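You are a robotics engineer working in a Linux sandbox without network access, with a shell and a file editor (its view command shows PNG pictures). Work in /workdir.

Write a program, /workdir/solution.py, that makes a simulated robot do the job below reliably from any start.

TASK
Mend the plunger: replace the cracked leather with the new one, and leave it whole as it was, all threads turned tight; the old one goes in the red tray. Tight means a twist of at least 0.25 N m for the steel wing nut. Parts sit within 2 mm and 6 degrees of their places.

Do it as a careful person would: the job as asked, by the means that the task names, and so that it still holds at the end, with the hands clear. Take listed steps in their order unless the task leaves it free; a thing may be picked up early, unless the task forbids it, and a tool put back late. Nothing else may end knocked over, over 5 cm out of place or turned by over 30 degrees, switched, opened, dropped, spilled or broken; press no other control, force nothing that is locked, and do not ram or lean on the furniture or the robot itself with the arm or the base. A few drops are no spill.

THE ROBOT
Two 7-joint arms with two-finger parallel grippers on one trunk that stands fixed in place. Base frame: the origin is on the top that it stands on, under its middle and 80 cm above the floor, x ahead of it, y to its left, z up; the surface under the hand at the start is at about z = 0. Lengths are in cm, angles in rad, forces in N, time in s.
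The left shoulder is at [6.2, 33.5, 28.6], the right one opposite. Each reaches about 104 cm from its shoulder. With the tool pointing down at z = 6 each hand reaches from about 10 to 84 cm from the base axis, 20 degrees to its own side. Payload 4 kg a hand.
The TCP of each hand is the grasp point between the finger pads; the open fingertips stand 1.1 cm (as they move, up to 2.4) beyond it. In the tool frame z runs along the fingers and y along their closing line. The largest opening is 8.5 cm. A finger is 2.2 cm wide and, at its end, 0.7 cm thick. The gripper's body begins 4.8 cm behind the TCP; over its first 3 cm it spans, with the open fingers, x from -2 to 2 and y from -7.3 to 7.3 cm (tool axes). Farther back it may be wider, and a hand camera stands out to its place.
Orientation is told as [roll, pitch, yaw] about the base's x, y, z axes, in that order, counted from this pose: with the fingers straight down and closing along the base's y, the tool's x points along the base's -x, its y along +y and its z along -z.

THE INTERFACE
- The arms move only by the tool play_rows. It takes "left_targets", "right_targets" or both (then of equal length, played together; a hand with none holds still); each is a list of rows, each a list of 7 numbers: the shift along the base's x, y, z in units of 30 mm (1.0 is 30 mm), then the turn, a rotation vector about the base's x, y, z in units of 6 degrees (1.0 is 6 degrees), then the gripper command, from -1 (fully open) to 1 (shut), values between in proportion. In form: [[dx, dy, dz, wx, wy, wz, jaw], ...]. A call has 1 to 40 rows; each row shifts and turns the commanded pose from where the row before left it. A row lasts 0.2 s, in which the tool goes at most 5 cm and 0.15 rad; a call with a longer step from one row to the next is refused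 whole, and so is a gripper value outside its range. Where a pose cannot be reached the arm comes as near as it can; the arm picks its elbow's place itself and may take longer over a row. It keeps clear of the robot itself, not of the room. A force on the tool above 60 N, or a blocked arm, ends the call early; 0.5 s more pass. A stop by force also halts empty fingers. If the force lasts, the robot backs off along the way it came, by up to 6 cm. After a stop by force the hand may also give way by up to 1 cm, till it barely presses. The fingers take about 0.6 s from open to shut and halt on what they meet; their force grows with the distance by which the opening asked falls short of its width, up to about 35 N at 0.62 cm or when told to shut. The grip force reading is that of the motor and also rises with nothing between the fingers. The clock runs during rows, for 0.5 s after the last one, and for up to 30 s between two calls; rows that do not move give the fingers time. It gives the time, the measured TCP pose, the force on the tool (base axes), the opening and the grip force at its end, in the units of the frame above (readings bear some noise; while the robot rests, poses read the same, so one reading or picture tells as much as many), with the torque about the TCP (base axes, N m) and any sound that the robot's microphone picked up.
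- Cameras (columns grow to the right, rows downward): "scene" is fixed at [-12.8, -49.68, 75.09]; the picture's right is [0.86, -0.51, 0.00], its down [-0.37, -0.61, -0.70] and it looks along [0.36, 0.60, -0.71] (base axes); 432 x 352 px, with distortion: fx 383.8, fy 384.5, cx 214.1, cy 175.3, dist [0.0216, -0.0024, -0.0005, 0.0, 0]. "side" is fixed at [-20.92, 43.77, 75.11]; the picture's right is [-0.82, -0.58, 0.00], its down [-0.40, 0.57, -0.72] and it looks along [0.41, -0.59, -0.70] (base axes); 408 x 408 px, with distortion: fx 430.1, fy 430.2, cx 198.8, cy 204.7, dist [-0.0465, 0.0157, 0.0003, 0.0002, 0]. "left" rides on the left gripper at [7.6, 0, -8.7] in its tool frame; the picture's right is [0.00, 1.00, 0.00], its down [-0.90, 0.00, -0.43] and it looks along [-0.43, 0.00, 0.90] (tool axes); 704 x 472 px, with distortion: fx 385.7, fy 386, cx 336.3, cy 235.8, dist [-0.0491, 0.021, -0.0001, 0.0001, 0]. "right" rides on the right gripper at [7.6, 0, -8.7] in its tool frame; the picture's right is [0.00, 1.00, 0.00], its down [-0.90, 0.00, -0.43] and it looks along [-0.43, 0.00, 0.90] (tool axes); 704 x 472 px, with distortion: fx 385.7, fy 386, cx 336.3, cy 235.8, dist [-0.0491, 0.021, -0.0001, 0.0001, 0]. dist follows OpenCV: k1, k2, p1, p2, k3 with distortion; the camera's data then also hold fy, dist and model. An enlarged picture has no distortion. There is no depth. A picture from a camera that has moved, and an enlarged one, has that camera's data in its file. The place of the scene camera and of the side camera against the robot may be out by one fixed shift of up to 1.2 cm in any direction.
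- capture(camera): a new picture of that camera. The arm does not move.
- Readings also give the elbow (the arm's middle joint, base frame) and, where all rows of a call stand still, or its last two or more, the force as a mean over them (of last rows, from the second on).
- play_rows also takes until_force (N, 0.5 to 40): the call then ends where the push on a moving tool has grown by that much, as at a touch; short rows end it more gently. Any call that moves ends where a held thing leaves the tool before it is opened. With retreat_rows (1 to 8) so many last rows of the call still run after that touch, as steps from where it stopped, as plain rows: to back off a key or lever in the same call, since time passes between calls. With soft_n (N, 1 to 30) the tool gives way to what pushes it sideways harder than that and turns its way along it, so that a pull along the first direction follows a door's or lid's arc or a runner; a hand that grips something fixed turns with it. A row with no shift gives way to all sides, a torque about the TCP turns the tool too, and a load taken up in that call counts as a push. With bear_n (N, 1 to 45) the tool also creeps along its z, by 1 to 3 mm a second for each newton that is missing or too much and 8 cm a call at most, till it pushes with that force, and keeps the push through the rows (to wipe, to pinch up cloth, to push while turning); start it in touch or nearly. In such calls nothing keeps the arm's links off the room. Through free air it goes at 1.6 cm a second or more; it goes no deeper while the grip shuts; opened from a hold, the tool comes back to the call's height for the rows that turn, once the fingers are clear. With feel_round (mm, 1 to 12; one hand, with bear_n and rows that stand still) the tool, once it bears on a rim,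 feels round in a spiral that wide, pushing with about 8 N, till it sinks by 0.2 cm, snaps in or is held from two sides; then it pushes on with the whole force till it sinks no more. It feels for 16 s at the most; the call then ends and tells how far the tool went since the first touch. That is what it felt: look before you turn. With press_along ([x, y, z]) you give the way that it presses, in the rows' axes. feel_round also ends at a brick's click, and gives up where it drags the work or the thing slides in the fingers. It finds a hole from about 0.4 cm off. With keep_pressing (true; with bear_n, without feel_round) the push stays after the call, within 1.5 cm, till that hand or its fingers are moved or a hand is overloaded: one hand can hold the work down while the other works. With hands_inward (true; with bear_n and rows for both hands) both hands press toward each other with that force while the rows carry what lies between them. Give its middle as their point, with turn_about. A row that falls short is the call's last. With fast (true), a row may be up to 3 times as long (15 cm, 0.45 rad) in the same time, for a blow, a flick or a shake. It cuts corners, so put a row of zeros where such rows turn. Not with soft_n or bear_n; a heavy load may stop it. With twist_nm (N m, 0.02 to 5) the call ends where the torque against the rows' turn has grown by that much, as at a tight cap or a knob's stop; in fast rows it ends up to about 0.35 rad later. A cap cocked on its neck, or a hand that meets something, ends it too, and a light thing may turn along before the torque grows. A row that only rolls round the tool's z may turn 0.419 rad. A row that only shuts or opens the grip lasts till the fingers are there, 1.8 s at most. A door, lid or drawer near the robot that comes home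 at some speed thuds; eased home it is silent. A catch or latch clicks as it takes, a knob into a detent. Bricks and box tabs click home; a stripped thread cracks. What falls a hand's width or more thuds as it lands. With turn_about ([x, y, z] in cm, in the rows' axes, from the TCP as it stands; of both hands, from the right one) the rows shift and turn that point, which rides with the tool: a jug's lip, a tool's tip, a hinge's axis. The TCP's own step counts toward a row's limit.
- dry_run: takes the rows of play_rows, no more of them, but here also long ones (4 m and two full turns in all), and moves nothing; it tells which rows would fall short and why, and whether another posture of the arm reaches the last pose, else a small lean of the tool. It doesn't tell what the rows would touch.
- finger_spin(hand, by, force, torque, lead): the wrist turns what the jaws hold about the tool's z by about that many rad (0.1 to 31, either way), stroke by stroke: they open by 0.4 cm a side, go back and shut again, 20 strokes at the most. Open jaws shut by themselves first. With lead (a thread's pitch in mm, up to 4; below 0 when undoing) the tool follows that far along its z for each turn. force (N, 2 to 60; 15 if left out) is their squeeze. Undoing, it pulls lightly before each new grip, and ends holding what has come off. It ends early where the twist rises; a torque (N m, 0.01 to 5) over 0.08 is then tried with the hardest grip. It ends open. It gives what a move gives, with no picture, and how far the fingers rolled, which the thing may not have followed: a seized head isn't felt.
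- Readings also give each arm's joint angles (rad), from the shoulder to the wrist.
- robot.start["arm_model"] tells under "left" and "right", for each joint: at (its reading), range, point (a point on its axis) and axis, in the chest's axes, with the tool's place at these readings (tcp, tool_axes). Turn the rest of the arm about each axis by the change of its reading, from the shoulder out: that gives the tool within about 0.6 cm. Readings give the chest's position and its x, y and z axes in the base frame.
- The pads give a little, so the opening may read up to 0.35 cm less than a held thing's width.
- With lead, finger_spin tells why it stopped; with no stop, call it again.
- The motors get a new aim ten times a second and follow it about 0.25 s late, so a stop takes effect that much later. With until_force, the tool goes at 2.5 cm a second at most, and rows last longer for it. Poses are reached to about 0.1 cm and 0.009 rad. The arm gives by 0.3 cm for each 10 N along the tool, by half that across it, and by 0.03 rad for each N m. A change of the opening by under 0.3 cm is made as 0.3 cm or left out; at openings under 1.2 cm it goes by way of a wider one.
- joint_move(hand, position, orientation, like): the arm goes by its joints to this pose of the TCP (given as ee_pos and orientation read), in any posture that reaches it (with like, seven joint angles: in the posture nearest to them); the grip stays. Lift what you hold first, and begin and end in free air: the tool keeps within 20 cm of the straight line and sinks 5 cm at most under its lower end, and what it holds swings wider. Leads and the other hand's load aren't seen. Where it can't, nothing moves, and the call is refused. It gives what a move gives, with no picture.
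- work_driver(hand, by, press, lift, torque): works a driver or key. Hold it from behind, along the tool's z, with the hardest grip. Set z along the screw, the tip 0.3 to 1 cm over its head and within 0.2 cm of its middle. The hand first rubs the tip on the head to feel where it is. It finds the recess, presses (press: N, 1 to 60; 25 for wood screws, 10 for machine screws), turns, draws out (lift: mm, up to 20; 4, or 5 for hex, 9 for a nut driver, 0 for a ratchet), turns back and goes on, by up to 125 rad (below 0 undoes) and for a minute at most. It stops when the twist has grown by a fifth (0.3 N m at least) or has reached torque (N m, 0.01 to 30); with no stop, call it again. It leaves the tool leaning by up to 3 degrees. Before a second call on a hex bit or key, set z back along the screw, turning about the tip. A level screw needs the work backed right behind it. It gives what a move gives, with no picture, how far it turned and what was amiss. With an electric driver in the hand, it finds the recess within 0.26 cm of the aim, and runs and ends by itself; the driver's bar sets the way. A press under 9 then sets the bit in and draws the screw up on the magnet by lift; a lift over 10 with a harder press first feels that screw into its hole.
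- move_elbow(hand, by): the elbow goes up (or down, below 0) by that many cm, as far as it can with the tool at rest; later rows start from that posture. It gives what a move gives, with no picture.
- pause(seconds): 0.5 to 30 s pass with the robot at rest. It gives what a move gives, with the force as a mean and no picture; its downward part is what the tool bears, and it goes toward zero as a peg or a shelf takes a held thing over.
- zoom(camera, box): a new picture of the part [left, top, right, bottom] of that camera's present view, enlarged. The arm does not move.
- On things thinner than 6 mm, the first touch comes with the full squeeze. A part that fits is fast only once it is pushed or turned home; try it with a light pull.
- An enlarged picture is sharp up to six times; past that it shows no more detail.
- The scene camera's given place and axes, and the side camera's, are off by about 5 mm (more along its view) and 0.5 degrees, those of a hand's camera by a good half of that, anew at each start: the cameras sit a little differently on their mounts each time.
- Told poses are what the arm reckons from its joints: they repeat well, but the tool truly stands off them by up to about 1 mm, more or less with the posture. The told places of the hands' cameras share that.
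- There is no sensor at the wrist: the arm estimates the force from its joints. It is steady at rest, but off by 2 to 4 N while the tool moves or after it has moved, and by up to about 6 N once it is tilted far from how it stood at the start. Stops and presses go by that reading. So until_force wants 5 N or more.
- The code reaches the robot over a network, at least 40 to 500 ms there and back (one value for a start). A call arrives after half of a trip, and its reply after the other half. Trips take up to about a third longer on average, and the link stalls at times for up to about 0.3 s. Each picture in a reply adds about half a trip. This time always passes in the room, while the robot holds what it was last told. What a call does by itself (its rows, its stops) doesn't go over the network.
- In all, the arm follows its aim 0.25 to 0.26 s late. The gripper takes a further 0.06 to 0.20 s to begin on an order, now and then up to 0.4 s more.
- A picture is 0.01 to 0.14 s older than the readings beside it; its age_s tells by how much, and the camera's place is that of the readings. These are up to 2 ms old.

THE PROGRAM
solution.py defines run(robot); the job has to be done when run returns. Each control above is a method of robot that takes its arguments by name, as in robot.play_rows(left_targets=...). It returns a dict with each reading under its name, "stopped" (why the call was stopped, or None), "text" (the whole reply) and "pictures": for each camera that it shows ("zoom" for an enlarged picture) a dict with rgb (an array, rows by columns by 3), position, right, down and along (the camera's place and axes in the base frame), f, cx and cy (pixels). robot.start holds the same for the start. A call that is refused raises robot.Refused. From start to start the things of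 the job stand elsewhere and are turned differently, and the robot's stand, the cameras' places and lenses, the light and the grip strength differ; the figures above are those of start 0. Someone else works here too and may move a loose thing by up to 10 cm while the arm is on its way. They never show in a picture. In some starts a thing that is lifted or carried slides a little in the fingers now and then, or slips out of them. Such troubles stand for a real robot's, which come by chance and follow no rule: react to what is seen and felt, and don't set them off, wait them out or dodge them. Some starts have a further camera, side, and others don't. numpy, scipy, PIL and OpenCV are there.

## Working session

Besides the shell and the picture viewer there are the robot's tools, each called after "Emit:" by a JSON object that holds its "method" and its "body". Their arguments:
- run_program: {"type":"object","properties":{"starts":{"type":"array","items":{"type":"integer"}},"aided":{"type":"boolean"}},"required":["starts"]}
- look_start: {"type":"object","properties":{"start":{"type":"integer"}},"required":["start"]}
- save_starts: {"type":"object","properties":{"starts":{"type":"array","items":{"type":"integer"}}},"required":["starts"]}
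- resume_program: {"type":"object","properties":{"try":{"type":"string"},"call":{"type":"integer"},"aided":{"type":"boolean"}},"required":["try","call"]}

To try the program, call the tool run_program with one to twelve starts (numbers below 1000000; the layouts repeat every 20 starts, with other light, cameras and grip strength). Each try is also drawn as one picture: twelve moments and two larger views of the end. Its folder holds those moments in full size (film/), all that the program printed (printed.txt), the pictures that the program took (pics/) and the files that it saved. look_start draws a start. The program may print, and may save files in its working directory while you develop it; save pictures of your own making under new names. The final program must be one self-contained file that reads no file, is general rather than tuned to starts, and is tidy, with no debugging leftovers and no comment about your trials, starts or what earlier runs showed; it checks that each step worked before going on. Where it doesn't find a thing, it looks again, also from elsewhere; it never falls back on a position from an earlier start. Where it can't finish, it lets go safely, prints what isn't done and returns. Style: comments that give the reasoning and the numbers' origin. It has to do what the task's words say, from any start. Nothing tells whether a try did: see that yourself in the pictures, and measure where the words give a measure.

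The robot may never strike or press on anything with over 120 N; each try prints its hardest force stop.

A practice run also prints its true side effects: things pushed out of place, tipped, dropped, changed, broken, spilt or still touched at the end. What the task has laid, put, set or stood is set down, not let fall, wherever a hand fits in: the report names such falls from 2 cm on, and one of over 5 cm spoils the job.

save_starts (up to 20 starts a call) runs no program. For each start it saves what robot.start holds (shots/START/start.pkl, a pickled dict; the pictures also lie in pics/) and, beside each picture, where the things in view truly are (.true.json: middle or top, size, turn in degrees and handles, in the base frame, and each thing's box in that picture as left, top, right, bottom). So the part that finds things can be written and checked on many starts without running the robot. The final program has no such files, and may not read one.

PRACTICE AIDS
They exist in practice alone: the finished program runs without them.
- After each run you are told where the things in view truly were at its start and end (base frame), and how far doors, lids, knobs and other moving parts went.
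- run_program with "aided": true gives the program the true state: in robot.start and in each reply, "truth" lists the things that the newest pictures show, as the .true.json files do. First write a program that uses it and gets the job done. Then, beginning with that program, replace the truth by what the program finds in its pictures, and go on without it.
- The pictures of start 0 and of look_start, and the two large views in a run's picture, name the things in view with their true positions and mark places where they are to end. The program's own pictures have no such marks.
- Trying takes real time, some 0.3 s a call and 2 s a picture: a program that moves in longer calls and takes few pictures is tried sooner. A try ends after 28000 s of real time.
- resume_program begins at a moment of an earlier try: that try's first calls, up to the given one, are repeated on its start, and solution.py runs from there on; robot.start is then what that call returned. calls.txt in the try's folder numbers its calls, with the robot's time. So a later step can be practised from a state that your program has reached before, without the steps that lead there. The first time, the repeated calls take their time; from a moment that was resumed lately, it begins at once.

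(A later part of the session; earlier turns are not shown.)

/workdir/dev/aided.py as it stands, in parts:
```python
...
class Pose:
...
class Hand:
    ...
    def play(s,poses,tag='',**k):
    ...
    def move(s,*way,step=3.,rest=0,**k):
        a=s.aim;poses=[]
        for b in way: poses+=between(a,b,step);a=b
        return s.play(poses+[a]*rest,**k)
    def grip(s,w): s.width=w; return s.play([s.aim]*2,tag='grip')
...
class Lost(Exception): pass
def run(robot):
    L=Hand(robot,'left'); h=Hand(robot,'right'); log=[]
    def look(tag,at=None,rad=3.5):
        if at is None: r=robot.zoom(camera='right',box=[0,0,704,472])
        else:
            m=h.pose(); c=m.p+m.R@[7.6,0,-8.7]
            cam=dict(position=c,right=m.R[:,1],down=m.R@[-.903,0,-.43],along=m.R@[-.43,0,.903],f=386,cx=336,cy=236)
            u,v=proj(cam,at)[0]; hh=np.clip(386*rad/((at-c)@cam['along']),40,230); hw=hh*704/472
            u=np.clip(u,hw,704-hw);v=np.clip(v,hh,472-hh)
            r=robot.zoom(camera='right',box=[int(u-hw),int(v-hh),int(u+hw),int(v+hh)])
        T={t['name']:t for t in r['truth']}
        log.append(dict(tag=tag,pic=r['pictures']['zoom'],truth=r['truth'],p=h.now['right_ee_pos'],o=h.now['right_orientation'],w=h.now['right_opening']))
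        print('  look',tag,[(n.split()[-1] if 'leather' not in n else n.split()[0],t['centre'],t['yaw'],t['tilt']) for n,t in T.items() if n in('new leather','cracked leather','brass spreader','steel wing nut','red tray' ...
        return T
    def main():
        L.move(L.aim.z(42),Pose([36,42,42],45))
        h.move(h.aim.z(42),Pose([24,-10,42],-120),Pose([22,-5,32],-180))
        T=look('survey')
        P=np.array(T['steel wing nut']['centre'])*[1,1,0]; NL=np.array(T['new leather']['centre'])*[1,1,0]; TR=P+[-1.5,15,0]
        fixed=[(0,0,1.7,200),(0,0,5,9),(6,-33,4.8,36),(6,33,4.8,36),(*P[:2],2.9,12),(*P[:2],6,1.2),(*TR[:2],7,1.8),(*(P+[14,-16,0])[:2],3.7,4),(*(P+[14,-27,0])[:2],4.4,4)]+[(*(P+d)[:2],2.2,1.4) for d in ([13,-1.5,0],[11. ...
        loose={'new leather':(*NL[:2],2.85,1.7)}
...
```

```bash
cd /workdir; D=$(ls -d runs/* | tail -1); ls $D; grep -v '^grip' $D/printed.txt | grep -v '^ t' | cut -c1-230
```

```text
calls.txt
film
film.png
log.pkl
pics
printed.txt
solution.py
  look survey [('new', [2.5, -20.1, 0.9], 116.0, 0), ('spreader', [14.0, -2.0, 8.1], -90.0, 0), ('nut', [14.0, -2.0, 10.8], -90.0, 0), ('cracked', [14.0, -2.0, 7.1], -90.0, 0), ('tray', [12.5, 13.0, 0.9], -90.0, 0)]
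  look calib [('new', [2.5, -20.1, 0.9], 116.0, 0), ('spreader', [14.0, -2.0, 8.1], -90.0, 0), ('nut', [14.0, -2.0, 10.8], -90.0, 0), ('cracked', [14.0, -2.0, 7.1], -90.0, 0), ('tray', [12.5, 13.0, 0.9], -90.0, 0)]
  look calib [('new', [2.5, -20.1, 0.9], 116.0, 0), ('spreader', [14.0, -2.0, 8.1], -90.0, 0), ('nut', [14.0, -2.0, 10.8], -90.0, 0), ('cracked', [14.0, -2.0, 7.1], -90.0, 0), ('tray', [12.5, 13.0, 0.9], -90.0, 0)]
  look calib [('new', [2.5, -20.1, 0.9], 116.0, 0), ('spreader', [14.0, -2.0, 8.1], -90.0, 0), ('nut', [14.0, -2.0, 10.8], -90.0, 0), ('cracked', [14.0, -2.0, 7.1], -90.0, 0), ('tray', [12.5, 13.0, 0.9], -90.0, 0)]
  look calib [('new', [2.5, -20.1, 0.9], 116.0, 0), ('spreader', [14.0, -2.0, 8.1], -90.0, 0), ('nut', [14.0, -2.0, 10.8], -90.0, 0), ('cracked', [14.0, -2.0, 7.1], -90.0, 0), ('tray', [12.5, 13.0, 0.9], -90.0, 0)]
  look calib [('new', [2.5, -20.1, 0.9], 116.0, 0), ('spreader', [14.0, -2.0, 8.1], -90.0, 0), ('nut', [14.0, -2.0, 10.8], -90.0, 0), ('cracked', [14.0, -2.0, 7.1], -90.0, 0), ('tray', [12.5, 13.0, 0.9], -90.0, 0)]
  look calib [('new', [2.5, -20.1, 0.9], 116.0, 0), ('spreader', [14.0, -2.0, 8.1], -90.0, 0), ('nut', [14.0, -2.0, 10.8], -90.0, 0), ('cracked', [14.0, -2.0, 7.1], -90.0, 0), ('tray', [12.5, 13.0, 0.9], -90.0, 0)]
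stroke0 t31.0 p[14.01, -2.02, 12.36] err[ 0.01 -0.02 -0.3 ] yaw-29.8/-30.0 F[-3.5, -2.7, -11.2] Tz0.0 o4.56 g32.4 q[0.4, 0.9, -1.4, 2.2, 1.0, 1.1, 0.2]  
  look strokes [('new', [2.5, -20.1, 0.9], 116.0, 0), ('spreader', [14.0, -2.0, 8.1], -90.0, 0), ('nut', [14.0, -2.0, 10.8], 61.0, 0), ('cracked', [14.0, -2.0, 7.1], -90.0, 0), ('tray', [12.5, 13.0, 0.9], -90.0, 0)]
stroke1 t43.0 p[13.97, -2.0, 12.45] err[-0.03  0.   -0.29] yaw-30.1/-30.0 F[-0.3, -0.8, -10.0] Tz-0.08 o4.56 g32.5 q[0.4, 0.8, -1.4, 2.2, 1.0, 1.1, 0.2]  
stroke2 t54.1 p[13.98, -2.01, 12.52] err[-0.02 -0.01 -0.29] yaw-30.0/-30.0 F[-1.0, -0.4, -9.2] Tz-0.05 o4.56 g32.8 q[0.4, 0.8, -1.4, 2.2, 1.0, 1.1, 0.3]  
stroke3 t64.8 p[14.01, -2.01, 12.6] err[ 0.01 -0.01 -0.29] yaw-30.0/-30.0 F[-1.0, -1.0, -10.8] Tz-0.01 o4.56 g33.2 q[0.4, 0.8, -1.4, 2.2, 0.9, 1.0, 0.3]  
stroke4 t76.2 p[14.01, -2.0, 12.62] err[ 0.01  0.   -0.34] yaw-29.7/-30.0 F[-4.2, 1.1, -12.1] Tz-0.03 o4.56 g33.0 q[0.4, 0.8, -1.4, 2.2, 0.9, 1.0, 0.3]  
  look strokes [('new', [2.5, -20.1, 0.9], 116.0, 0), ('spreader', [14.0, -2.0, 8.1], -90.0, 0), ('nut', [14.0, -2.0, 11.1], 60.0, 0), ('cracked', [14.0, -2.0, 7.1], -90.0, 0), ('tray', [12.5, 13.0, 0.9], -90.0, 0)]
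stroke5 t87.8 p[14.03, -2.01, 12.71] err[ 0.03 -0.01 -0.33] yaw-29.9/-30.0 F[-0.7, -0.1, -11.9] Tz-0.06 o4.56 g32.8 q[0.4, 0.7, -1.3, 2.2, 0.9, 1.0, 0.3]  
stroke6 t98.6 p[13.99, -2.01, 12.8] err[-0.01 -0.01 -0.31] yaw-29.7/-30.0 F[-4.3, 0.6, -13.1] Tz-0.29 o4.56 g32.9 q[0.4, 0.7, -1.3, 2.2, 0.9, 1.0, 0.4]  
stroke7 t109.3 p[14.03, -2.02, 12.9] err[ 0.03 -0.02 -0.29] yaw-30.1/-30.0 F[-2.2, 0.1, -9.2] Tz-0.19 o4.56 g32.7 q[0.4, 0.7, -1.3, 2.1, 0.8, 1.0, 0.4]  
stroke8 t120.2 p[14.0, -2.02, 12.94] err[ 0.   -0.02 -0.32] yaw-29.6/-30.0 F[-3.1, 3.7, -13.2] Tz-0.03 o4.56 g32.7 q[0.5, 0.7, -1.3, 2.1, 0.8, 0.9, 0.4]  
  look strokes [('new', [2.5, -20.1, 0.9], 116.0, 0), ('spreader', [14.0, -2.0, 8.1], -90.0, 0), ('nut', [14.0, -2.0, 11.4], 61.0, 0), ('cracked', [14.0, -2.0, 7.1], -90.0, 0), ('tray', [12.5, 13.0, 0.9], -90.0, 0)]
stroke9 t132.0 p[14.0, -2.02, 13.04] err[ 0.   -0.02 -0.3 ] yaw-30.0/-30.0 F[-0.4, -1.7, -13.1] Tz-0.08 o4.56 g32.8 q[0.5, 0.6, -1.2, 2.1, 0.8, 0.9, 0.5]  
stroke10 t143.5 p[13.97, -1.98, 13.12] err[-0.03  0.02 -0.29] yaw-30.1/-30.0 F[-1.2, -0.1, -12.3] Tz-0.05 o4.56 g32.3 q[0.5, 0.6, -1.2, 2.1, 0.8, 0.9, 0.5]  
stroke11 t154.7 p[13.99, -1.98, 13.22] err[-0.01  0.02 -0.27] yaw-30.0/-30.0 F[0.4, 0.3, -13.1] Tz-0.05 o4.56 g32.2 q[0.5, 0.6, -1.2, 2.1, 0.7, 0.9, 0.5]  
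stroke12 t165.8 p[14.01, -2.04, 13.68] err[ 0.01 -0.04  0.12] yaw-30.1/-30.0 F[0.7, -1.3, 0.0] Tz-0.13 o4.56 g32.5 q[0.5, 0.6, -1.2, 2.1, 0.7, 0.9, 0.5]  
  look held nut [('new', [2.5, -20.1, 0.9], 116.0, 0), ('spreader', [14.0, -2.0, 8.1], -90.0, 0), ('nut', [14.0, -2.1, 13.6], 61.0, 0), ('cracked', [14.0, -2.0, 7.1], -90.0, 0), ('tray', [12.5, 13.0, 0.9], -90.0, 0)]
  INHAND steel wing nut [-0.04 -0.01  1.53] tilt 0
spot (np.float64(6.8686291501015235), array([ 22., -10.,   0.]), -180)
  look held nut [('new', [2.5, -20.1, 0.9], 116.0, 0), ('spreader', [14.0, -2.0, 8.1], -90.0, 0), ('nut', [22.0, -10.0, 2.5], -89.0, 0), ('cracked', [14.0, -2.0, 7.1], -90.0, 0), ('tray', [12.5, 13.0, 0.9], -90.0, 0)]
  INHAND steel wing nut [0.05 0.02 1.53] tilt 0
  look parked nut [('new', [2.5, -20.1, 0.9], 116.0, 0), ('spreader', [14.0, -2.0, 8.1], -90.0, 0), ('nut', [22.0, -10.0, 1.2], -89.0, 0), ('cracked', [14.0, -2.0, 7.1], -90.0, 0), ('tray', [12.5, 13.0, 0.9], -90.0, 0)]
  look rod spreader [('new', [2.5, -20.1, 0.9], 116.0, 0), ('spreader', [14.0, -2.0, 8.1], -90.0, 0), ('nut', [22.0, -10.0, 1.2], -89.0, 0), ('cracked', [14.0, -2.0, 7.1], -90.0, 0), ('tray', [12.5, 13.0, 0.9], -90.0, 0)]
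  look held spreader [('new', [2.5, -20.1, 0.9], 116.0, 0), ('spreader', [14.1, -2.0, 13.6], -90.0, 0), ('nut', [22.0, -10.0, 1.2], -89.0, 0), ('cracked', [14.0, -2.0, 7.1], -90.0, 0), ('tray', [12.5, 13.0, 0.9], -90.0, 0)]
  INHAND brass spreader [ 0.1  -0.02  2.41] tilt 0
spot (np.float64(6.352798043313272), array([24.,  3.,  0.]), -120)
  look held spreader [('new', [2.5, -20.1, 0.9], 116.0, 0), ('spreader', [24.0, 3.0, 2.6], -30.0, 0), ('nut', [22.0, -10.0, 1.2], -89.0, 0), ('cracked', [14.0, -2.0, 7.1], -90.0, 0), ('tray', [12.5, 13.0, 0.9], -90.0, 0)]
  INHAND brass spreader [0.02 0.03 2.33] tilt 0
  look parked spreader [('new', [2.5, -20.1, 0.9], 116.0, 0), ('spreader', [24.1, 3.1, 1.5], -30.0, 0), ('nut', [22.0, -10.0, 1.2], -89.0, 0), ('cracked', [14.0, -2.0, 7.1], -90.0, 0), ('tray', [12.5, 13.0, 0.9], -90.0, 0)]
  look rod old [('new', [2.5, -20.1, 0.9], 116.0, 0), ('spreader', [24.1, 3.1, 1.5], -30.0, 0), ('nut', [22.0, -10.0, 1.2], -89.0, 0), ('cracked', [14.0, -2.0, 7.1], -90.0, 0), ('tray', [12.5, 13.0, 0.9], -90.0, 0)]
  look held old [('new', [2.5, -20.1, 0.9], 116.0, 0), ('spreader', [24.1, 3.1, 1.5], -30.0, 0), ('nut', [22.0, -10.0, 1.2], -89.0, 0), ('cracked', [14.0, -2.0, 13.0], -90.0, 0), ('tray', [12.5, 13.0, 0.9], -90.0, 0)]
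  INHAND cracked leather [ 0.02 -0.02  1.47] tilt 0
  look tray [('new', [2.5, -20.1, 0.9], 116.0, 0), ('spreader', [24.1, 3.1, 1.5], -30.0, 0), ('nut', [22.0, -10.0, 1.2], -89.0, 0), ('cracked', [12.5, 13.0, 13.0], -60.0, 0), ('tray', [12.5, 13.0, 0.9], -90.0, 0)]
  look held old [('new', [2.5, -20.1, 0.9], 116.0, 0), ('spreader', [24.1, 3.1, 1.5], -30.0, 0), ('nut', [22.0, -10.0, 1.2], -89.0, 0), ('cracked', [12.6, 13.1, 2.6], -60.0, 0), ('tray', [12.5, 13.0, 0.9], -90.0, 0)]
  INHAND cracked leather [ 0.16 -0.03  1.38] tilt 0
  look old in tray [('new', [2.5, -20.1, 0.9], 116.0, 0), ('spreader', [24.1, 3.1, 1.5], -30.0, 0), ('nut', [22.0, -10.0, 1.2], -89.0, 0), ('cracked', [12.6, 13.0, 1.3], -60.0, 0), ('tray', [12.5, 13.0, 0.9], -90.0, 0)]
  look rod bare [('new', [2.5, -20.1, 0.9], 116.0, 0), ('spreader', [24.1, 3.1, 1.5], -30.0, 0), ('nut', [22.0, -10.0, 1.2], -89.0, 0), ('cracked', [12.6, 13.0, 1.3], -60.0, 0), ('tray', [12.5, 13.0, 0.9], -90.0, 0)]
  look survey [('new', [2.5, -20.1, 0.9], 116.0, 0), ('spreader', [24.1, 3.1, 1.5], -30.0, 0), ('nut', [22.0, -10.0, 1.2], -89.0, 0), ('cracked', [12.6, 13.0, 1.3], -60.0, 0), ('tray', [12.5, 13.0, 0.9], -90.0, 0)]
plan -100.0 -24 1.946363979027308
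  look above new leather [('new', [2.5, -20.1, 0.9], 116.0, 0), ('spreader', [24.1, 3.1, 1.5], -30.0, 0), ('nut', [22.0, -10.0, 1.2], -89.0, 0), ('cracked', [12.6, 13.0, 1.3], -60.0, 0), ('tray', [12.5, 13.0, 0.9], -90.0, 0)]
  look around new leather [('new', [2.5, -20.1, 0.9], 116.0, 0), ('spreader', [24.1, 3.1, 1.5], -30.0, 0), ('nut', [22.0, -10.0, 1.2], -89.0, 0), ('cracked', [12.6, 13.0, 1.3], -60.0, 0), ('tray', [12.5, 13.0, 0.9], -90.0, 0)]
  look held new leather [('new', [2.5, -20.2, 13.9], 115.0, 0), ('spreader', [24.1, 3.1, 1.5], -30.0, 0), ('nut', [22.0, -10.0, 1.2], -89.0, 0), ('cracked', [12.6, 13.0, 1.3], -60.0, 0), ('tray', [12.5, 13.0, 0.9], -90.0, 0)]
  INHAND new leather [0.1  0.01 1.75] tilt 0
  look held new leather [('new', [14.0, -1.9, 13.1], 35.0, 0), ('spreader', [24.1, 3.1, 1.5], -30.0, 0), ('nut', [22.0, -10.0, 1.2], -89.0, 0), ('cracked', [12.6, 13.0, 1.3], -60.0, 0), ('tray', [12.5, 13.0, 0.9], -90.0, 0)]
  INHAND new leather [ 0.17 -0.03  1.83] tilt 0
insert t249.6 p[14.57, -2.0, 8.77] err[-0.02  0.03  0.  ] yaw-179.7/-180.0 F[1.4, -0.4, 2.1] Tz-0.04 o5.24 g10.6 q[0.7, 0.6, -0.4, 2.1, -0.2, 0.7, -0.9] stopped in row 24 (right hand): the force on the tool changed by as much as w
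  look inserted new leather [('new', [14.0, -2.0, 7.1], 35.0, 0), ('spreader', [24.1, 3.1, 1.5], -30.0, 0), ('nut', [22.0, -10.0, 1.2], -89.0, 0), ('cracked', [12.6, 13.0, 1.3], -60.0, 0), ('tray', [12.5, 13.0, 0.9], -90.0, 0)]
  look rod new [('new', [14.0, -2.0, 7.1], 35.0, 0), ('spreader', [24.1, 3.1, 1.5], -30.0, 0), ('nut', [22.0, -10.0, 1.2], -89.0, 0), ('cracked', [12.6, 13.0, 1.3], -60.0, 0), ('tray', [12.5, 13.0, 0.9], -90.0, 0)]
plan -120.0 0 1.9280812993798335
  look above brass spreader [('new', [14.0, -2.0, 7.1], 35.0, 0), ('spreader', [24.1, 3.1, 1.5], -30.0, 0), ('nut', [22.0, -10.0, 1.2], -89.0, 0), ('cracked', [12.6, 13.0, 1.3], -60.0, 0), ('tray', [12.5, 13.0, 0.9], -90.0, 0)]
  look around brass spreader [('new', [14.0, -2.0, 7.1], 35.0, 0), ('spreader', [24.1, 3.1, 1.5], -30.0, 0), ('nut', [22.0, -10.0, 1.2], -89.0, 0), ('cracked', [12.6, 13.0, 1.3], -60.0, 0), ('tray', [12.5, 13.0, 0.9], -90.0, 0)]
  look held brass spreader [('new', [14.0, -2.0, 7.1], 35.0, 0), ('spreader', [24.0, 3.1, 14.5], -30.0, 0), ('nut', [22.0, -10.0, 1.2], -89.0, 0), ('cracked', [12.6, 13.0, 1.3], -60.0, 0), ('tray', [12.5, 13.0, 0.9], -90.0, 0)]
  INHAND brass spreader [ 0.09 -0.    2.4 ] tilt 0
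  look held brass spreader [('new', [14.0, -2.0, 7.1], 35.0, 0), ('spreader', [14.1, -2.1, 13.8], -90.0, 0), ('nut', [22.0, -10.0, 1.2], -89.0, 0), ('cracked', [12.6, 13.0, 1.3], -60.0, 0), ('tray', [12.5, 13.0, 0.9], -90.0, 0)]
  INHAND brass spreader [0.12 0.1  2.35] tilt 0
insert t274.8 p[13.91, -1.93, 10.44] err[ 0.03 -0.03  0.  ] yaw-179.7/-180.0 F[0.5, 0.9, -0.8] Tz-0.1 o2.59 g32.1 q[1.1, 0.4, -0.2, 2.2, 0.1, 0.6, -1.5] stopped in row 23 (right hand): the force on the tool changed by as much as w
  look inserted brass spreader [('new', [14.0, -2.0, 7.1], 35.0, 0), ('spreader', [14.0, -1.9, 8.1], -90.0, 0), ('nut', [22.0, -10.0, 1.2], -89.0, 0), ('cracked', [12.6, 13.0, 1.3], -60.0, 0), ('tray', [12.5, 13.0, 0.9], -90.0, 0)
  look rod new spreader [('new', [14.0, -2.0, 7.1], 35.0, 0), ('spreader', [14.0, -1.9, 8.1], -90.0, 0), ('nut', [22.0, -10.0, 1.2], -89.0, 0), ('cracked', [12.6, 13.0, 1.3], -60.0, 0), ('tray', [12.5, 13.0, 0.9], -90.0, 0)]
plan -180.0 0 2.189708233116252
  look above steel wing nut [('new', [14.0, -2.0, 7.1], 35.0, 0), ('spreader', [14.0, -1.9, 8.1], -90.0, 0), ('nut', [22.0, -10.0, 1.2], -89.0, 0), ('cracked', [12.6, 13.0, 1.3], -60.0, 0), ('tray', [12.5, 13.0, 0.9], -90.0, 0)]
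  look around steel wing nut [('new', [14.0, -2.0, 7.1], 35.0, 0), ('spreader', [14.0, -1.9, 8.1], -90.0, 0), ('nut', [22.0, -10.0, 1.2], -89.0, 0), ('cracked', [12.6, 13.0, 1.3], -60.0, 0), ('tray', [12.5, 13.0, 0.9], -90.0, 0)]
  look held steel wing nut [('new', [14.0, -2.0, 7.1], 35.0, 0), ('spreader', [14.0, -1.9, 8.1], -90.0, 0), ('nut', [22.0, -10.1, 14.2], -89.0, 0), ('cracked', [12.6, 13.0, 1.3], -60.0, 0), ('tray', [12.5, 13.0, 0.9], -90.0, 0)]
  INHAND steel wing nut [0.03 0.06 1.41] tilt 0
  look held steel wing nut [('new', [14.0, -2.0, 7.1], 35.0, 0), ('spreader', [14.0, -1.9, 8.1], -90.0, 0), ('nut', [14.0, -2.0, 13.4], 61.0, 0), ('cracked', [12.6, 13.0, 1.3], -60.0, 0), ('tray', [12.5, 13.0, 0.9], -90.0, 0)]
  INHAND steel wing nut [-0.02 -0.02  1.41] tilt 0
insert t297.1 p[14.04, -2.01, 13.05] err[ 0.05 -0.04  0.  ] yaw-30.2/-30.0 F[0.7, 0.5, 0.9] Tz-0.03 o4.56 g32.5 q[0.7, 0.4, -0.7, 2.2, 0.4, 0.7, 0.9] stopped in row 7 (right hand): the force on the tool changed by as much as was a
  look inserted steel wing nut [('new', [14.0, -2.0, 7.1], 35.0, 0), ('spreader', [14.0, -1.9, 8.1], -90.0, 0), ('nut', [14.0, -2.0, 11.7], 61.0, 0), ('cracked', [12.6, 13.0, 1.3], -60.0, 0), ('tray', [12.5, 13.0, 0.9], -90.0, 0)]
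tighten0 t301.0 p[13.98, -1.95, 12.98] err[-0.02  0.05  0.  ] yaw-210.4/-210.0 F[0.5, -4.9, -0.9] Tz-0.16 o4.56 g32.7 q[2.3, 0.8, 1.5, 2.2, -0.9, 1.1, -0.8]  
tighten1 t311.2 p[14.01, -1.98, 12.89] err[ 0.01  0.02 -0.01] yaw-210.3/-210.0 F[3.2, -5.9, -0.1] Tz-0.04 o4.56 g32.4 q[2.3, 0.8, 1.5, 2.2, -0.9, 1.1, -0.8]  
tighten2 t324.1 p[14.04, -1.98, 12.83] err[0.04 0.02 0.  ] yaw-210.2/-210.0 F[4.9, -5.3, -0.6] Tz-0.01 o4.56 g32.6 q[2.3, 0.8, 1.5, 2.2, -0.9, 1.1, -0.8]  
tighten3 t334.7 p[14.02, -1.99, 12.78] err[0.02 0.01 0.03] yaw-210.3/-210.0 F[2.4, -5.8, 0.2] Tz-0.07 o4.56 g32.7 q[2.3, 0.8, 1.6, 2.2, -0.9, 1.1, -0.8]  
tighten4 t344.9 p[13.97, -1.98, 12.65] err[-0.03  0.02 -0.03] yaw-210.1/-210.0 F[3.1, -4.0, -1.6] Tz-0.04 o4.56 g32.7 q[2.3, 0.8, 1.5, 2.2, -0.9, 1.1, -0.8]  
tighten5 t356.1 p[13.97, -1.99, 12.57] err[-0.03  0.01 -0.03] yaw-210.3/-210.0 F[1.7, -4.0, 0.7] Tz-0.12 o4.56 g33.2 q[2.3, 0.8, 1.5, 2.2, -0.9, 1.1, -0.8]  
tighten6 t365.7 p[13.99, -1.98, 12.58] err[-0.01  0.02  0.05] yaw-210.3/-210.0 F[0.5, -4.2, 1.1] Tz-0.12 o4.56 g32.5 q[2.3, 0.8, 1.5, 2.2, -0.9, 1.1, -0.8]  
tighten7 t375.7 p[13.99, -1.97, 12.44] err[-0.01  0.03 -0.01] yaw-210.1/-210.0 F[0.5, -5.3, 2.7] Tz-0.13 o4.6 g32.5 q[2.3, 0.8, 1.5, 2.2, -0.9, 1.1, -0.8]  
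tighten8 t385.9 p[13.99, -1.99, 12.3] err[-0.01  0.01 -0.08] yaw-210.2/-210.0 F[0.7, -4.8, -0.2] Tz-0.22 o4.56 g32.7 q[2.3, 0.8, 1.5, 2.2, -0.9, 1.1, -0.8]  
tighten9 t397.6 p[13.99, -1.97, 12.27] err[-0.01  0.03 -0.03] yaw-210.4/-210.0 F[0.3, -4.8, -1.1] Tz-0.09 o4.6 g32.7 q[2.3, 0.8, 1.5, 2.2, -0.9, 1.1, -0.8]  
tighten10 t409.4 p[13.97, -1.98, 12.25] err[-0.03  0.02  0.02] yaw-210.1/-210.0 F[-1.9, -4.6, 1.7] Tz-0.09 o4.6 g32.8 q[2.3, 0.8, 1.5, 2.2, -0.9, 1.1, -0.8]  
tighten11 t419.4 p[13.93, -1.95, 12.17] err[0. 0. 0.] yaw-203.5/-203.5 F[-0.2, -3.3, 1.0] Tz-0.11 o4.6 g32.5 q[2.3, 0.7, 1.4, 2.2, -0.9, 1.0, -0.7] stopped in row 10 (right hand): the torque grew by the amount asked; the commanded
  look tight [('new', [14.0, -2.0, 7.1], 35.0, 0), ('spreader', [14.0, -1.9, 8.1], -90.0, 0), ('nut', [14.0, -2.0, 10.8], 70.0, 0), ('cracked', [12.6, 13.0, 1.3], -60.0, 0), ('tray', [12.5, 13.0, 0.9], -90.0, 0)]
  look done [('new', [14.0, -2.0, 7.1], 35.0, 0), ('spreader', [14.0, -1.9, 8.1], -90.0, 0), ('nut', [14.0, -2.0, 10.8], 70.0, 0), ('cracked', [12.6, 13.0, 1.3], -60.0, 0), ('tray', [12.5, 13.0, 0.9], -90.0, 0)]
```

```bash
cd /workdir; D=runs/009_start1; grep -A6 '^stroke3' $D/printed.txt | cut -c1-150; tail -14 $D/calls.txt | tr '\n' ';'; ls -l --time-style=full-iso $D/solution.py $D/film.png $D/pics/000_left.png $D/log.pkl $D/film/00*
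python - <<'E'
s=open('/workdir/dev/aided.py').read()
s=s[:s.index('def run(robot)')]
open('/workdir/dev/lib0.py','w').write(s)
s+='''
def run(robot):
    h=Hand(robot,'right'); h.aim=Pose([14,-2,12.225],-30); h.width=0
    def nut():
        for t in robot.capture(camera='right')['truth']:
            if 'wing' in t['name']: print('    nut',t['centre'],t['yaw'],t['foot_top_z'])
    h.move(Pose([14,-2,12.16],-160),rest=2); nut()
    for i in range(14):
        h.play([Pose([14,-2,12.16],h.aim.yaw-5)]*4,tag=f'{i}')
        if i%2 or i>6: nut()
        if abs(h.now['right_wrist_torque'][2])>1.1: break
    h.grip(6); nut()
'''
open('/workdir/solution.py','w').write(s)
E
```

```text
stroke3 t64.8 p[14.01, -2.01, 12.6] err[ 0.01 -0.01 -0.29] yaw-30.0/-30.0 F[-1.0, -1.0, -10.8] Tz-0.01 o4.56 g33.2 q[0.4, 0.8, -1.4, 2.2, 0.9, 1.0, 0.
 t65.9 p[14.01, -2.0, 12.59] err[0.01 0.   0.1 ] yaw-30.0/-30.0 F[-0.6, -3.7, 1.4] Tz0.0 o4.56 g32.9 q[0.4, 0.8, -1.4, 2.2, 0.9, 1.0, 0.3]  
grip t67.5 p[14.01, -2.01, 12.49] err[ 0.01 -0.01  0.  ] yaw-30.0/-30.0 F[0.7, -2.1, -0.4] Tz-0.05 o6.04 g0.0 q[0.4, 0.8, -1.4, 2.2, 0.9, 1.0, 0.3]  
 t70.4 p[13.91, -1.98, 12.53] err[-0.09  0.02  0.04] yaw-210.0/-210.0 F[1.9, -0.7, -2.1] Tz-0.11 o6.04 g0.1 q[2.0, 0.4, 1.0, 2.2, -0.5, 0.7, -1.3]  
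grip t72.5 p[14.0, -1.97, 12.53] err[0.   0.03 0.04] yaw-209.8/-210.0 F[2.6, -0.1, -1.5] Tz-0.06 o4.56 g32.6 q[2.0, 0.4, 1.0, 2.2, -0.5, 0.7, -1.3]  
stroke4 t76.2 p[14.01, -2.0, 12.62] err[ 0.01  0.   -0.34] yaw-29.7/-30.0 F[-4.2, 1.1, -12.1] Tz-0.03 o4.56 g33.0 q[0.4, 0.8, -1.4, 2.2, 0.9, 1.0, 0.3
 t77.2 p[14.01, -2.0, 12.62] err[0.01 0.   0.06] yaw-29.7/-30.0 F[-4.0, -1.3, 0.3] Tz-0.04 o4.56 g32.6 q[0.4, 0.8, -1.4, 2.2, 0.9, 1.0, 0.3]  
203 399.4 s play_rows;204 402.4 s play_rows;205 404.6 s play_rows;206 409.4 s play_rows;207 411.2 s play_rows;208 414.1 s play_rows;209 416.2 s play_rows;210 419.4 s play_rows;211 419.7 s zoom;212 421.2 s play_rows;213 422.6 s play_rows;214 423.9 s play_rows;215 424.1 s zoom;216 425.9 s play_rows;-rw-r--r-- 1 agent agent  1593629 1970-01-01 00:00:00.000000000 +0000 runs/009_start1/film.png
-rw-r--r-- 1 agent agent   286799 1970-01-01 00:00:00.000000000 +0000 runs/009_start1/film/00_0s.png
-rw-r--r-- 1 agent agent 43172968 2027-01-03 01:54:12.926362214 +0000 runs/009_start1/log.pkl
-rw-r--r-- 1 agent agent   427085 1970-01-01 00:00:00.000000000 +0000 runs/009_start1/pics/000_left.png
-rw-r--r-- 1 agent agent    11941 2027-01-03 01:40:20.250907205 +0000 runs/009_start1/solution.py
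```

View /workdir/runs/009_start1/film.png

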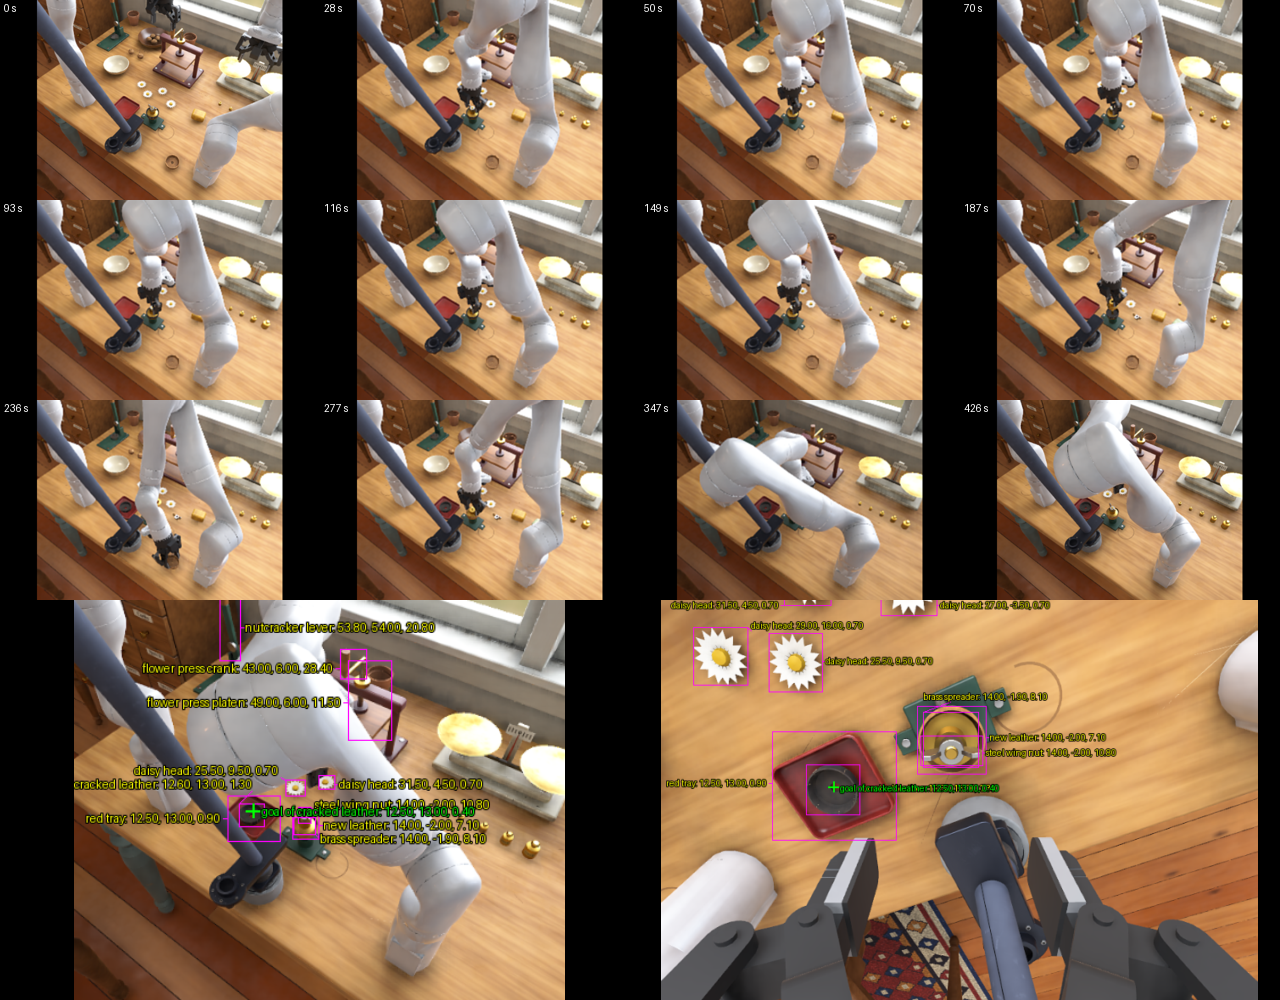

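```bash
cd /workdir && ls && ls dev runs && cat solution.py
```

```text
dev
pics
runs
shots
solution.py
start0
dev:
aided.py
base.py
lib0.py
mont.py
tri.py

runs:
002_start0
003_start0
004_start0
005_start2
006_start2
007_start2
008_start2
009_start1
import numpy as np, cv2, pickle
from scipy.spatial.transform import Rotation
UP=np.array([0,0,1.]); DOWN=np.diag([-1.,1.,-1.])
SHOULDER=np.array([6.,-33.3,28.6])
def turn(v): return Rotation.from_rotvec(v).as_matrix()
def swing(a,b):
    n=np.cross(a,b); s=np.linalg.norm(n)
    return n*(np.arctan2(s,a@b)/s) if s>1e-9 else np.zeros(3)
def wrap(a,period=360): return (a+period/2)%period-period/2
def tip(w): return np.sqrt(5.715**2-(w/2-.56)**2)-3.28
class Pose:
    def __init__(s,p,yaw,lean=(0,0,0)):
        s.p=np.array(p,float); s.yaw=float(yaw); s.lean=np.array(lean,float)
        s.R=turn(s.lean)@turn(UP*np.radians(yaw))@DOWN
    @staticmethod
    def of(p,R,near):
        lean=swing(-UP,R[:,2]); Y=turn(-lean)@R@DOWN
        return Pose(p,near+wrap(np.degrees(np.arctan2(Y[1,0],Y[0,0]))-near),lean)
    def at(s,p): return Pose(p,s.yaw,s.lean)
    def up(s,dz): return s.at(s.p+UP*dz)
    def z(s,z): return s.up(z-s.p[2])
    def mix(s,o,t): return Pose(s.p+(o.p-s.p)*t,s.yaw+(o.yaw-s.yaw)*t,s.lean+(o.lean-s.lean)*t)
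def pitched(p,yaw,tilt): return Pose(p,yaw,turn(UP*np.radians(yaw))@[0,np.radians(tilt),0])
def between(a,b,step):
    ang=np.radians(abs(b.yaw-a.yaw)); le=np.linalg.norm(b.lean-a.lean); d=np.linalg.norm(b.p-a.p)
    roll=d<.2 and le<1e-4 and np.linalg.norm(a.lean)<1e-4
    n=int(max(1,np.ceil(d/step-1e-6),np.ceil(ang/.4 if roll else (ang+le)/.14)))
    return [a.mix(b,(i+1)/n) for i in range(n)]
def balls(w):
    t=tip(w);B=[]
    for s in (-1,1):
        B+=[(x,s*(w/2+.35),t-.5,.55) for x in (-.6,.6)]
        B+=[(0,s*(w/2+.6),t-2.3,1.2),(0,s*(w/2+.9),t-4.6,1.5),(0,s*(w/4+3.1),-5.8,2.1),(5.5,s*2.3,-14,2.5)]
    B+=[(0,0,-8.5,4.0),(-4.5,0,-7,3),(7.8,0,-9.8,2.8)]+[(0,0,z,4.7) for z in (-13,-18,-23,-27,-31)]
    return np.array(B)
def clearance(pose,w,obs):
    B=balls(w); W=B[:,:3]@pose.R.T+pose.p; O=np.array(obs,float)
    d=np.hypot(W[:,None,0]-O[:,0],W[:,None,1]-O[:,1])-O[:,2]; h=W[:,None,2]-O[:,3]
    return (np.where((d>0)&(h>0),np.hypot(d,h),np.maximum(d,h))-B[:,3:]).min()
def comfy(pose):
    W=pose.p-31*pose.R[:,2]-SHOULDER
    return np.linalg.norm(W)>26 and abs(pose.yaw-(np.degrees(np.arctan2(W[1],W[0]))-155))<=146
class Hand:
    def __init__(s,robot,name):
        s.robot=robot;s.name=name;s.now=robot.start;s.width=8.5
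        s.aim=Pose([0,0,0],0); s.aim=s.pose()
    def pose(s):
        return Pose.of(s.now[s.name+'_ee_pos'],Rotation.from_euler('xyz',s.now[s.name+'_orientation']).as_matrix()@DOWN,s.aim.yaw)
    def rows(s,poses):
        a=s.aim;out=[]
        for b in poses:
            out.append([*map(float,(b.p-a.p)/3),*map(float,np.degrees(Rotation.from_matrix(b.R@a.R.T).as_rotvec())/6),float(np.clip(1-2*s.width/8.5,-1,1))]);a=b
        return out
    def show(s,tag=''):
        r=s.now;h=s.name;p=s.pose()
        print(f"{tag} t{r['t']} p{r[h+'_ee_pos']} err{(p.p-s.aim.p).round(2)} yaw{p.yaw:.1f}/{s.aim.yaw:.1f} F{r[h+'_force']} Tz{r[h+'_wrist_torque'][2]} o{r[h+'_opening']} g{r[h+'_gripper_force']} q{np.round(r[h+'_joint angles'],1).tolist()}",r['stopped'] or '',[l for l in r['text'].split('\n') if not l.startswith(('left','right','chest','t:','stopped'))] or '')
    def play(s,poses,tag='',**k):
        for i in range(0,len(poses),40):
            part=poses[i:i+40]; a=s.aim
            s.now=s.robot.play_rows(**{s.name+'_targets':s.rows(part)},**k); s.aim=part[-1]
            if s.now['stopped']:
                m=s.pose()
                if 'line' in s.now['stopped'] and np.linalg.norm(part[-1].p-a.p)>.3:
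                    d=part[-1].p-a.p; s.aim=a.mix(part[-1],(m.p-a.p)@d/(d@d))
                elif 'line' in s.now['stopped']:
                    s.aim=a.mix(part[-1],(m.yaw-a.yaw)/(part[-1].yaw-a.yaw))
                else: s.aim=m
                break
        s.show(tag); return s.now['stopped']
    def move(s,*way,step=3.,rest=0,**k):
        a=s.aim;poses=[]
        for b in way: poses+=between(a,b,step);a=b
        return s.play(poses+[a]*rest,**k)
    def grip(s,w): s.width=w; return s.play([s.aim]*2,tag='grip')
    def reach(s,*way):
        return 'every row' in s.robot.dry_run(**{s.name+'_targets':s.rows(way)})['text']
def proj(p,P):
    d=np.atleast_2d(P)-np.array(p['position'])
    x=d@np.array(p['right']);y=d@np.array(p['down']);z=d@np.array(p['along'])
    return np.c_[p['cx']+p['f']*x/z,p['cy']+p.get('fy',p['f'])*y/z]
class Lost(Exception): pass

def run(robot):
    h=Hand(robot,'right'); h.aim=Pose([14,-2,12.225],-30); h.width=0
    def nut():
        for t in robot.capture(camera='right')['truth']:
            if 'wing' in t['name']: print('    nut',t['centre'],t['yaw'],t['foot_top_z'])
    h.move(Pose([14,-2,12.16],-160),rest=2); nut()
    for i in range(14):
        h.play([Pose([14,-2,12.16],h.aim.yaw-5)]*4,tag=f'{i}')
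        if i%2 or i>6: nut()
        if abs(h.now['right_wrist_torque'][2])>1.1: break
    h.grip(6); nut()
```

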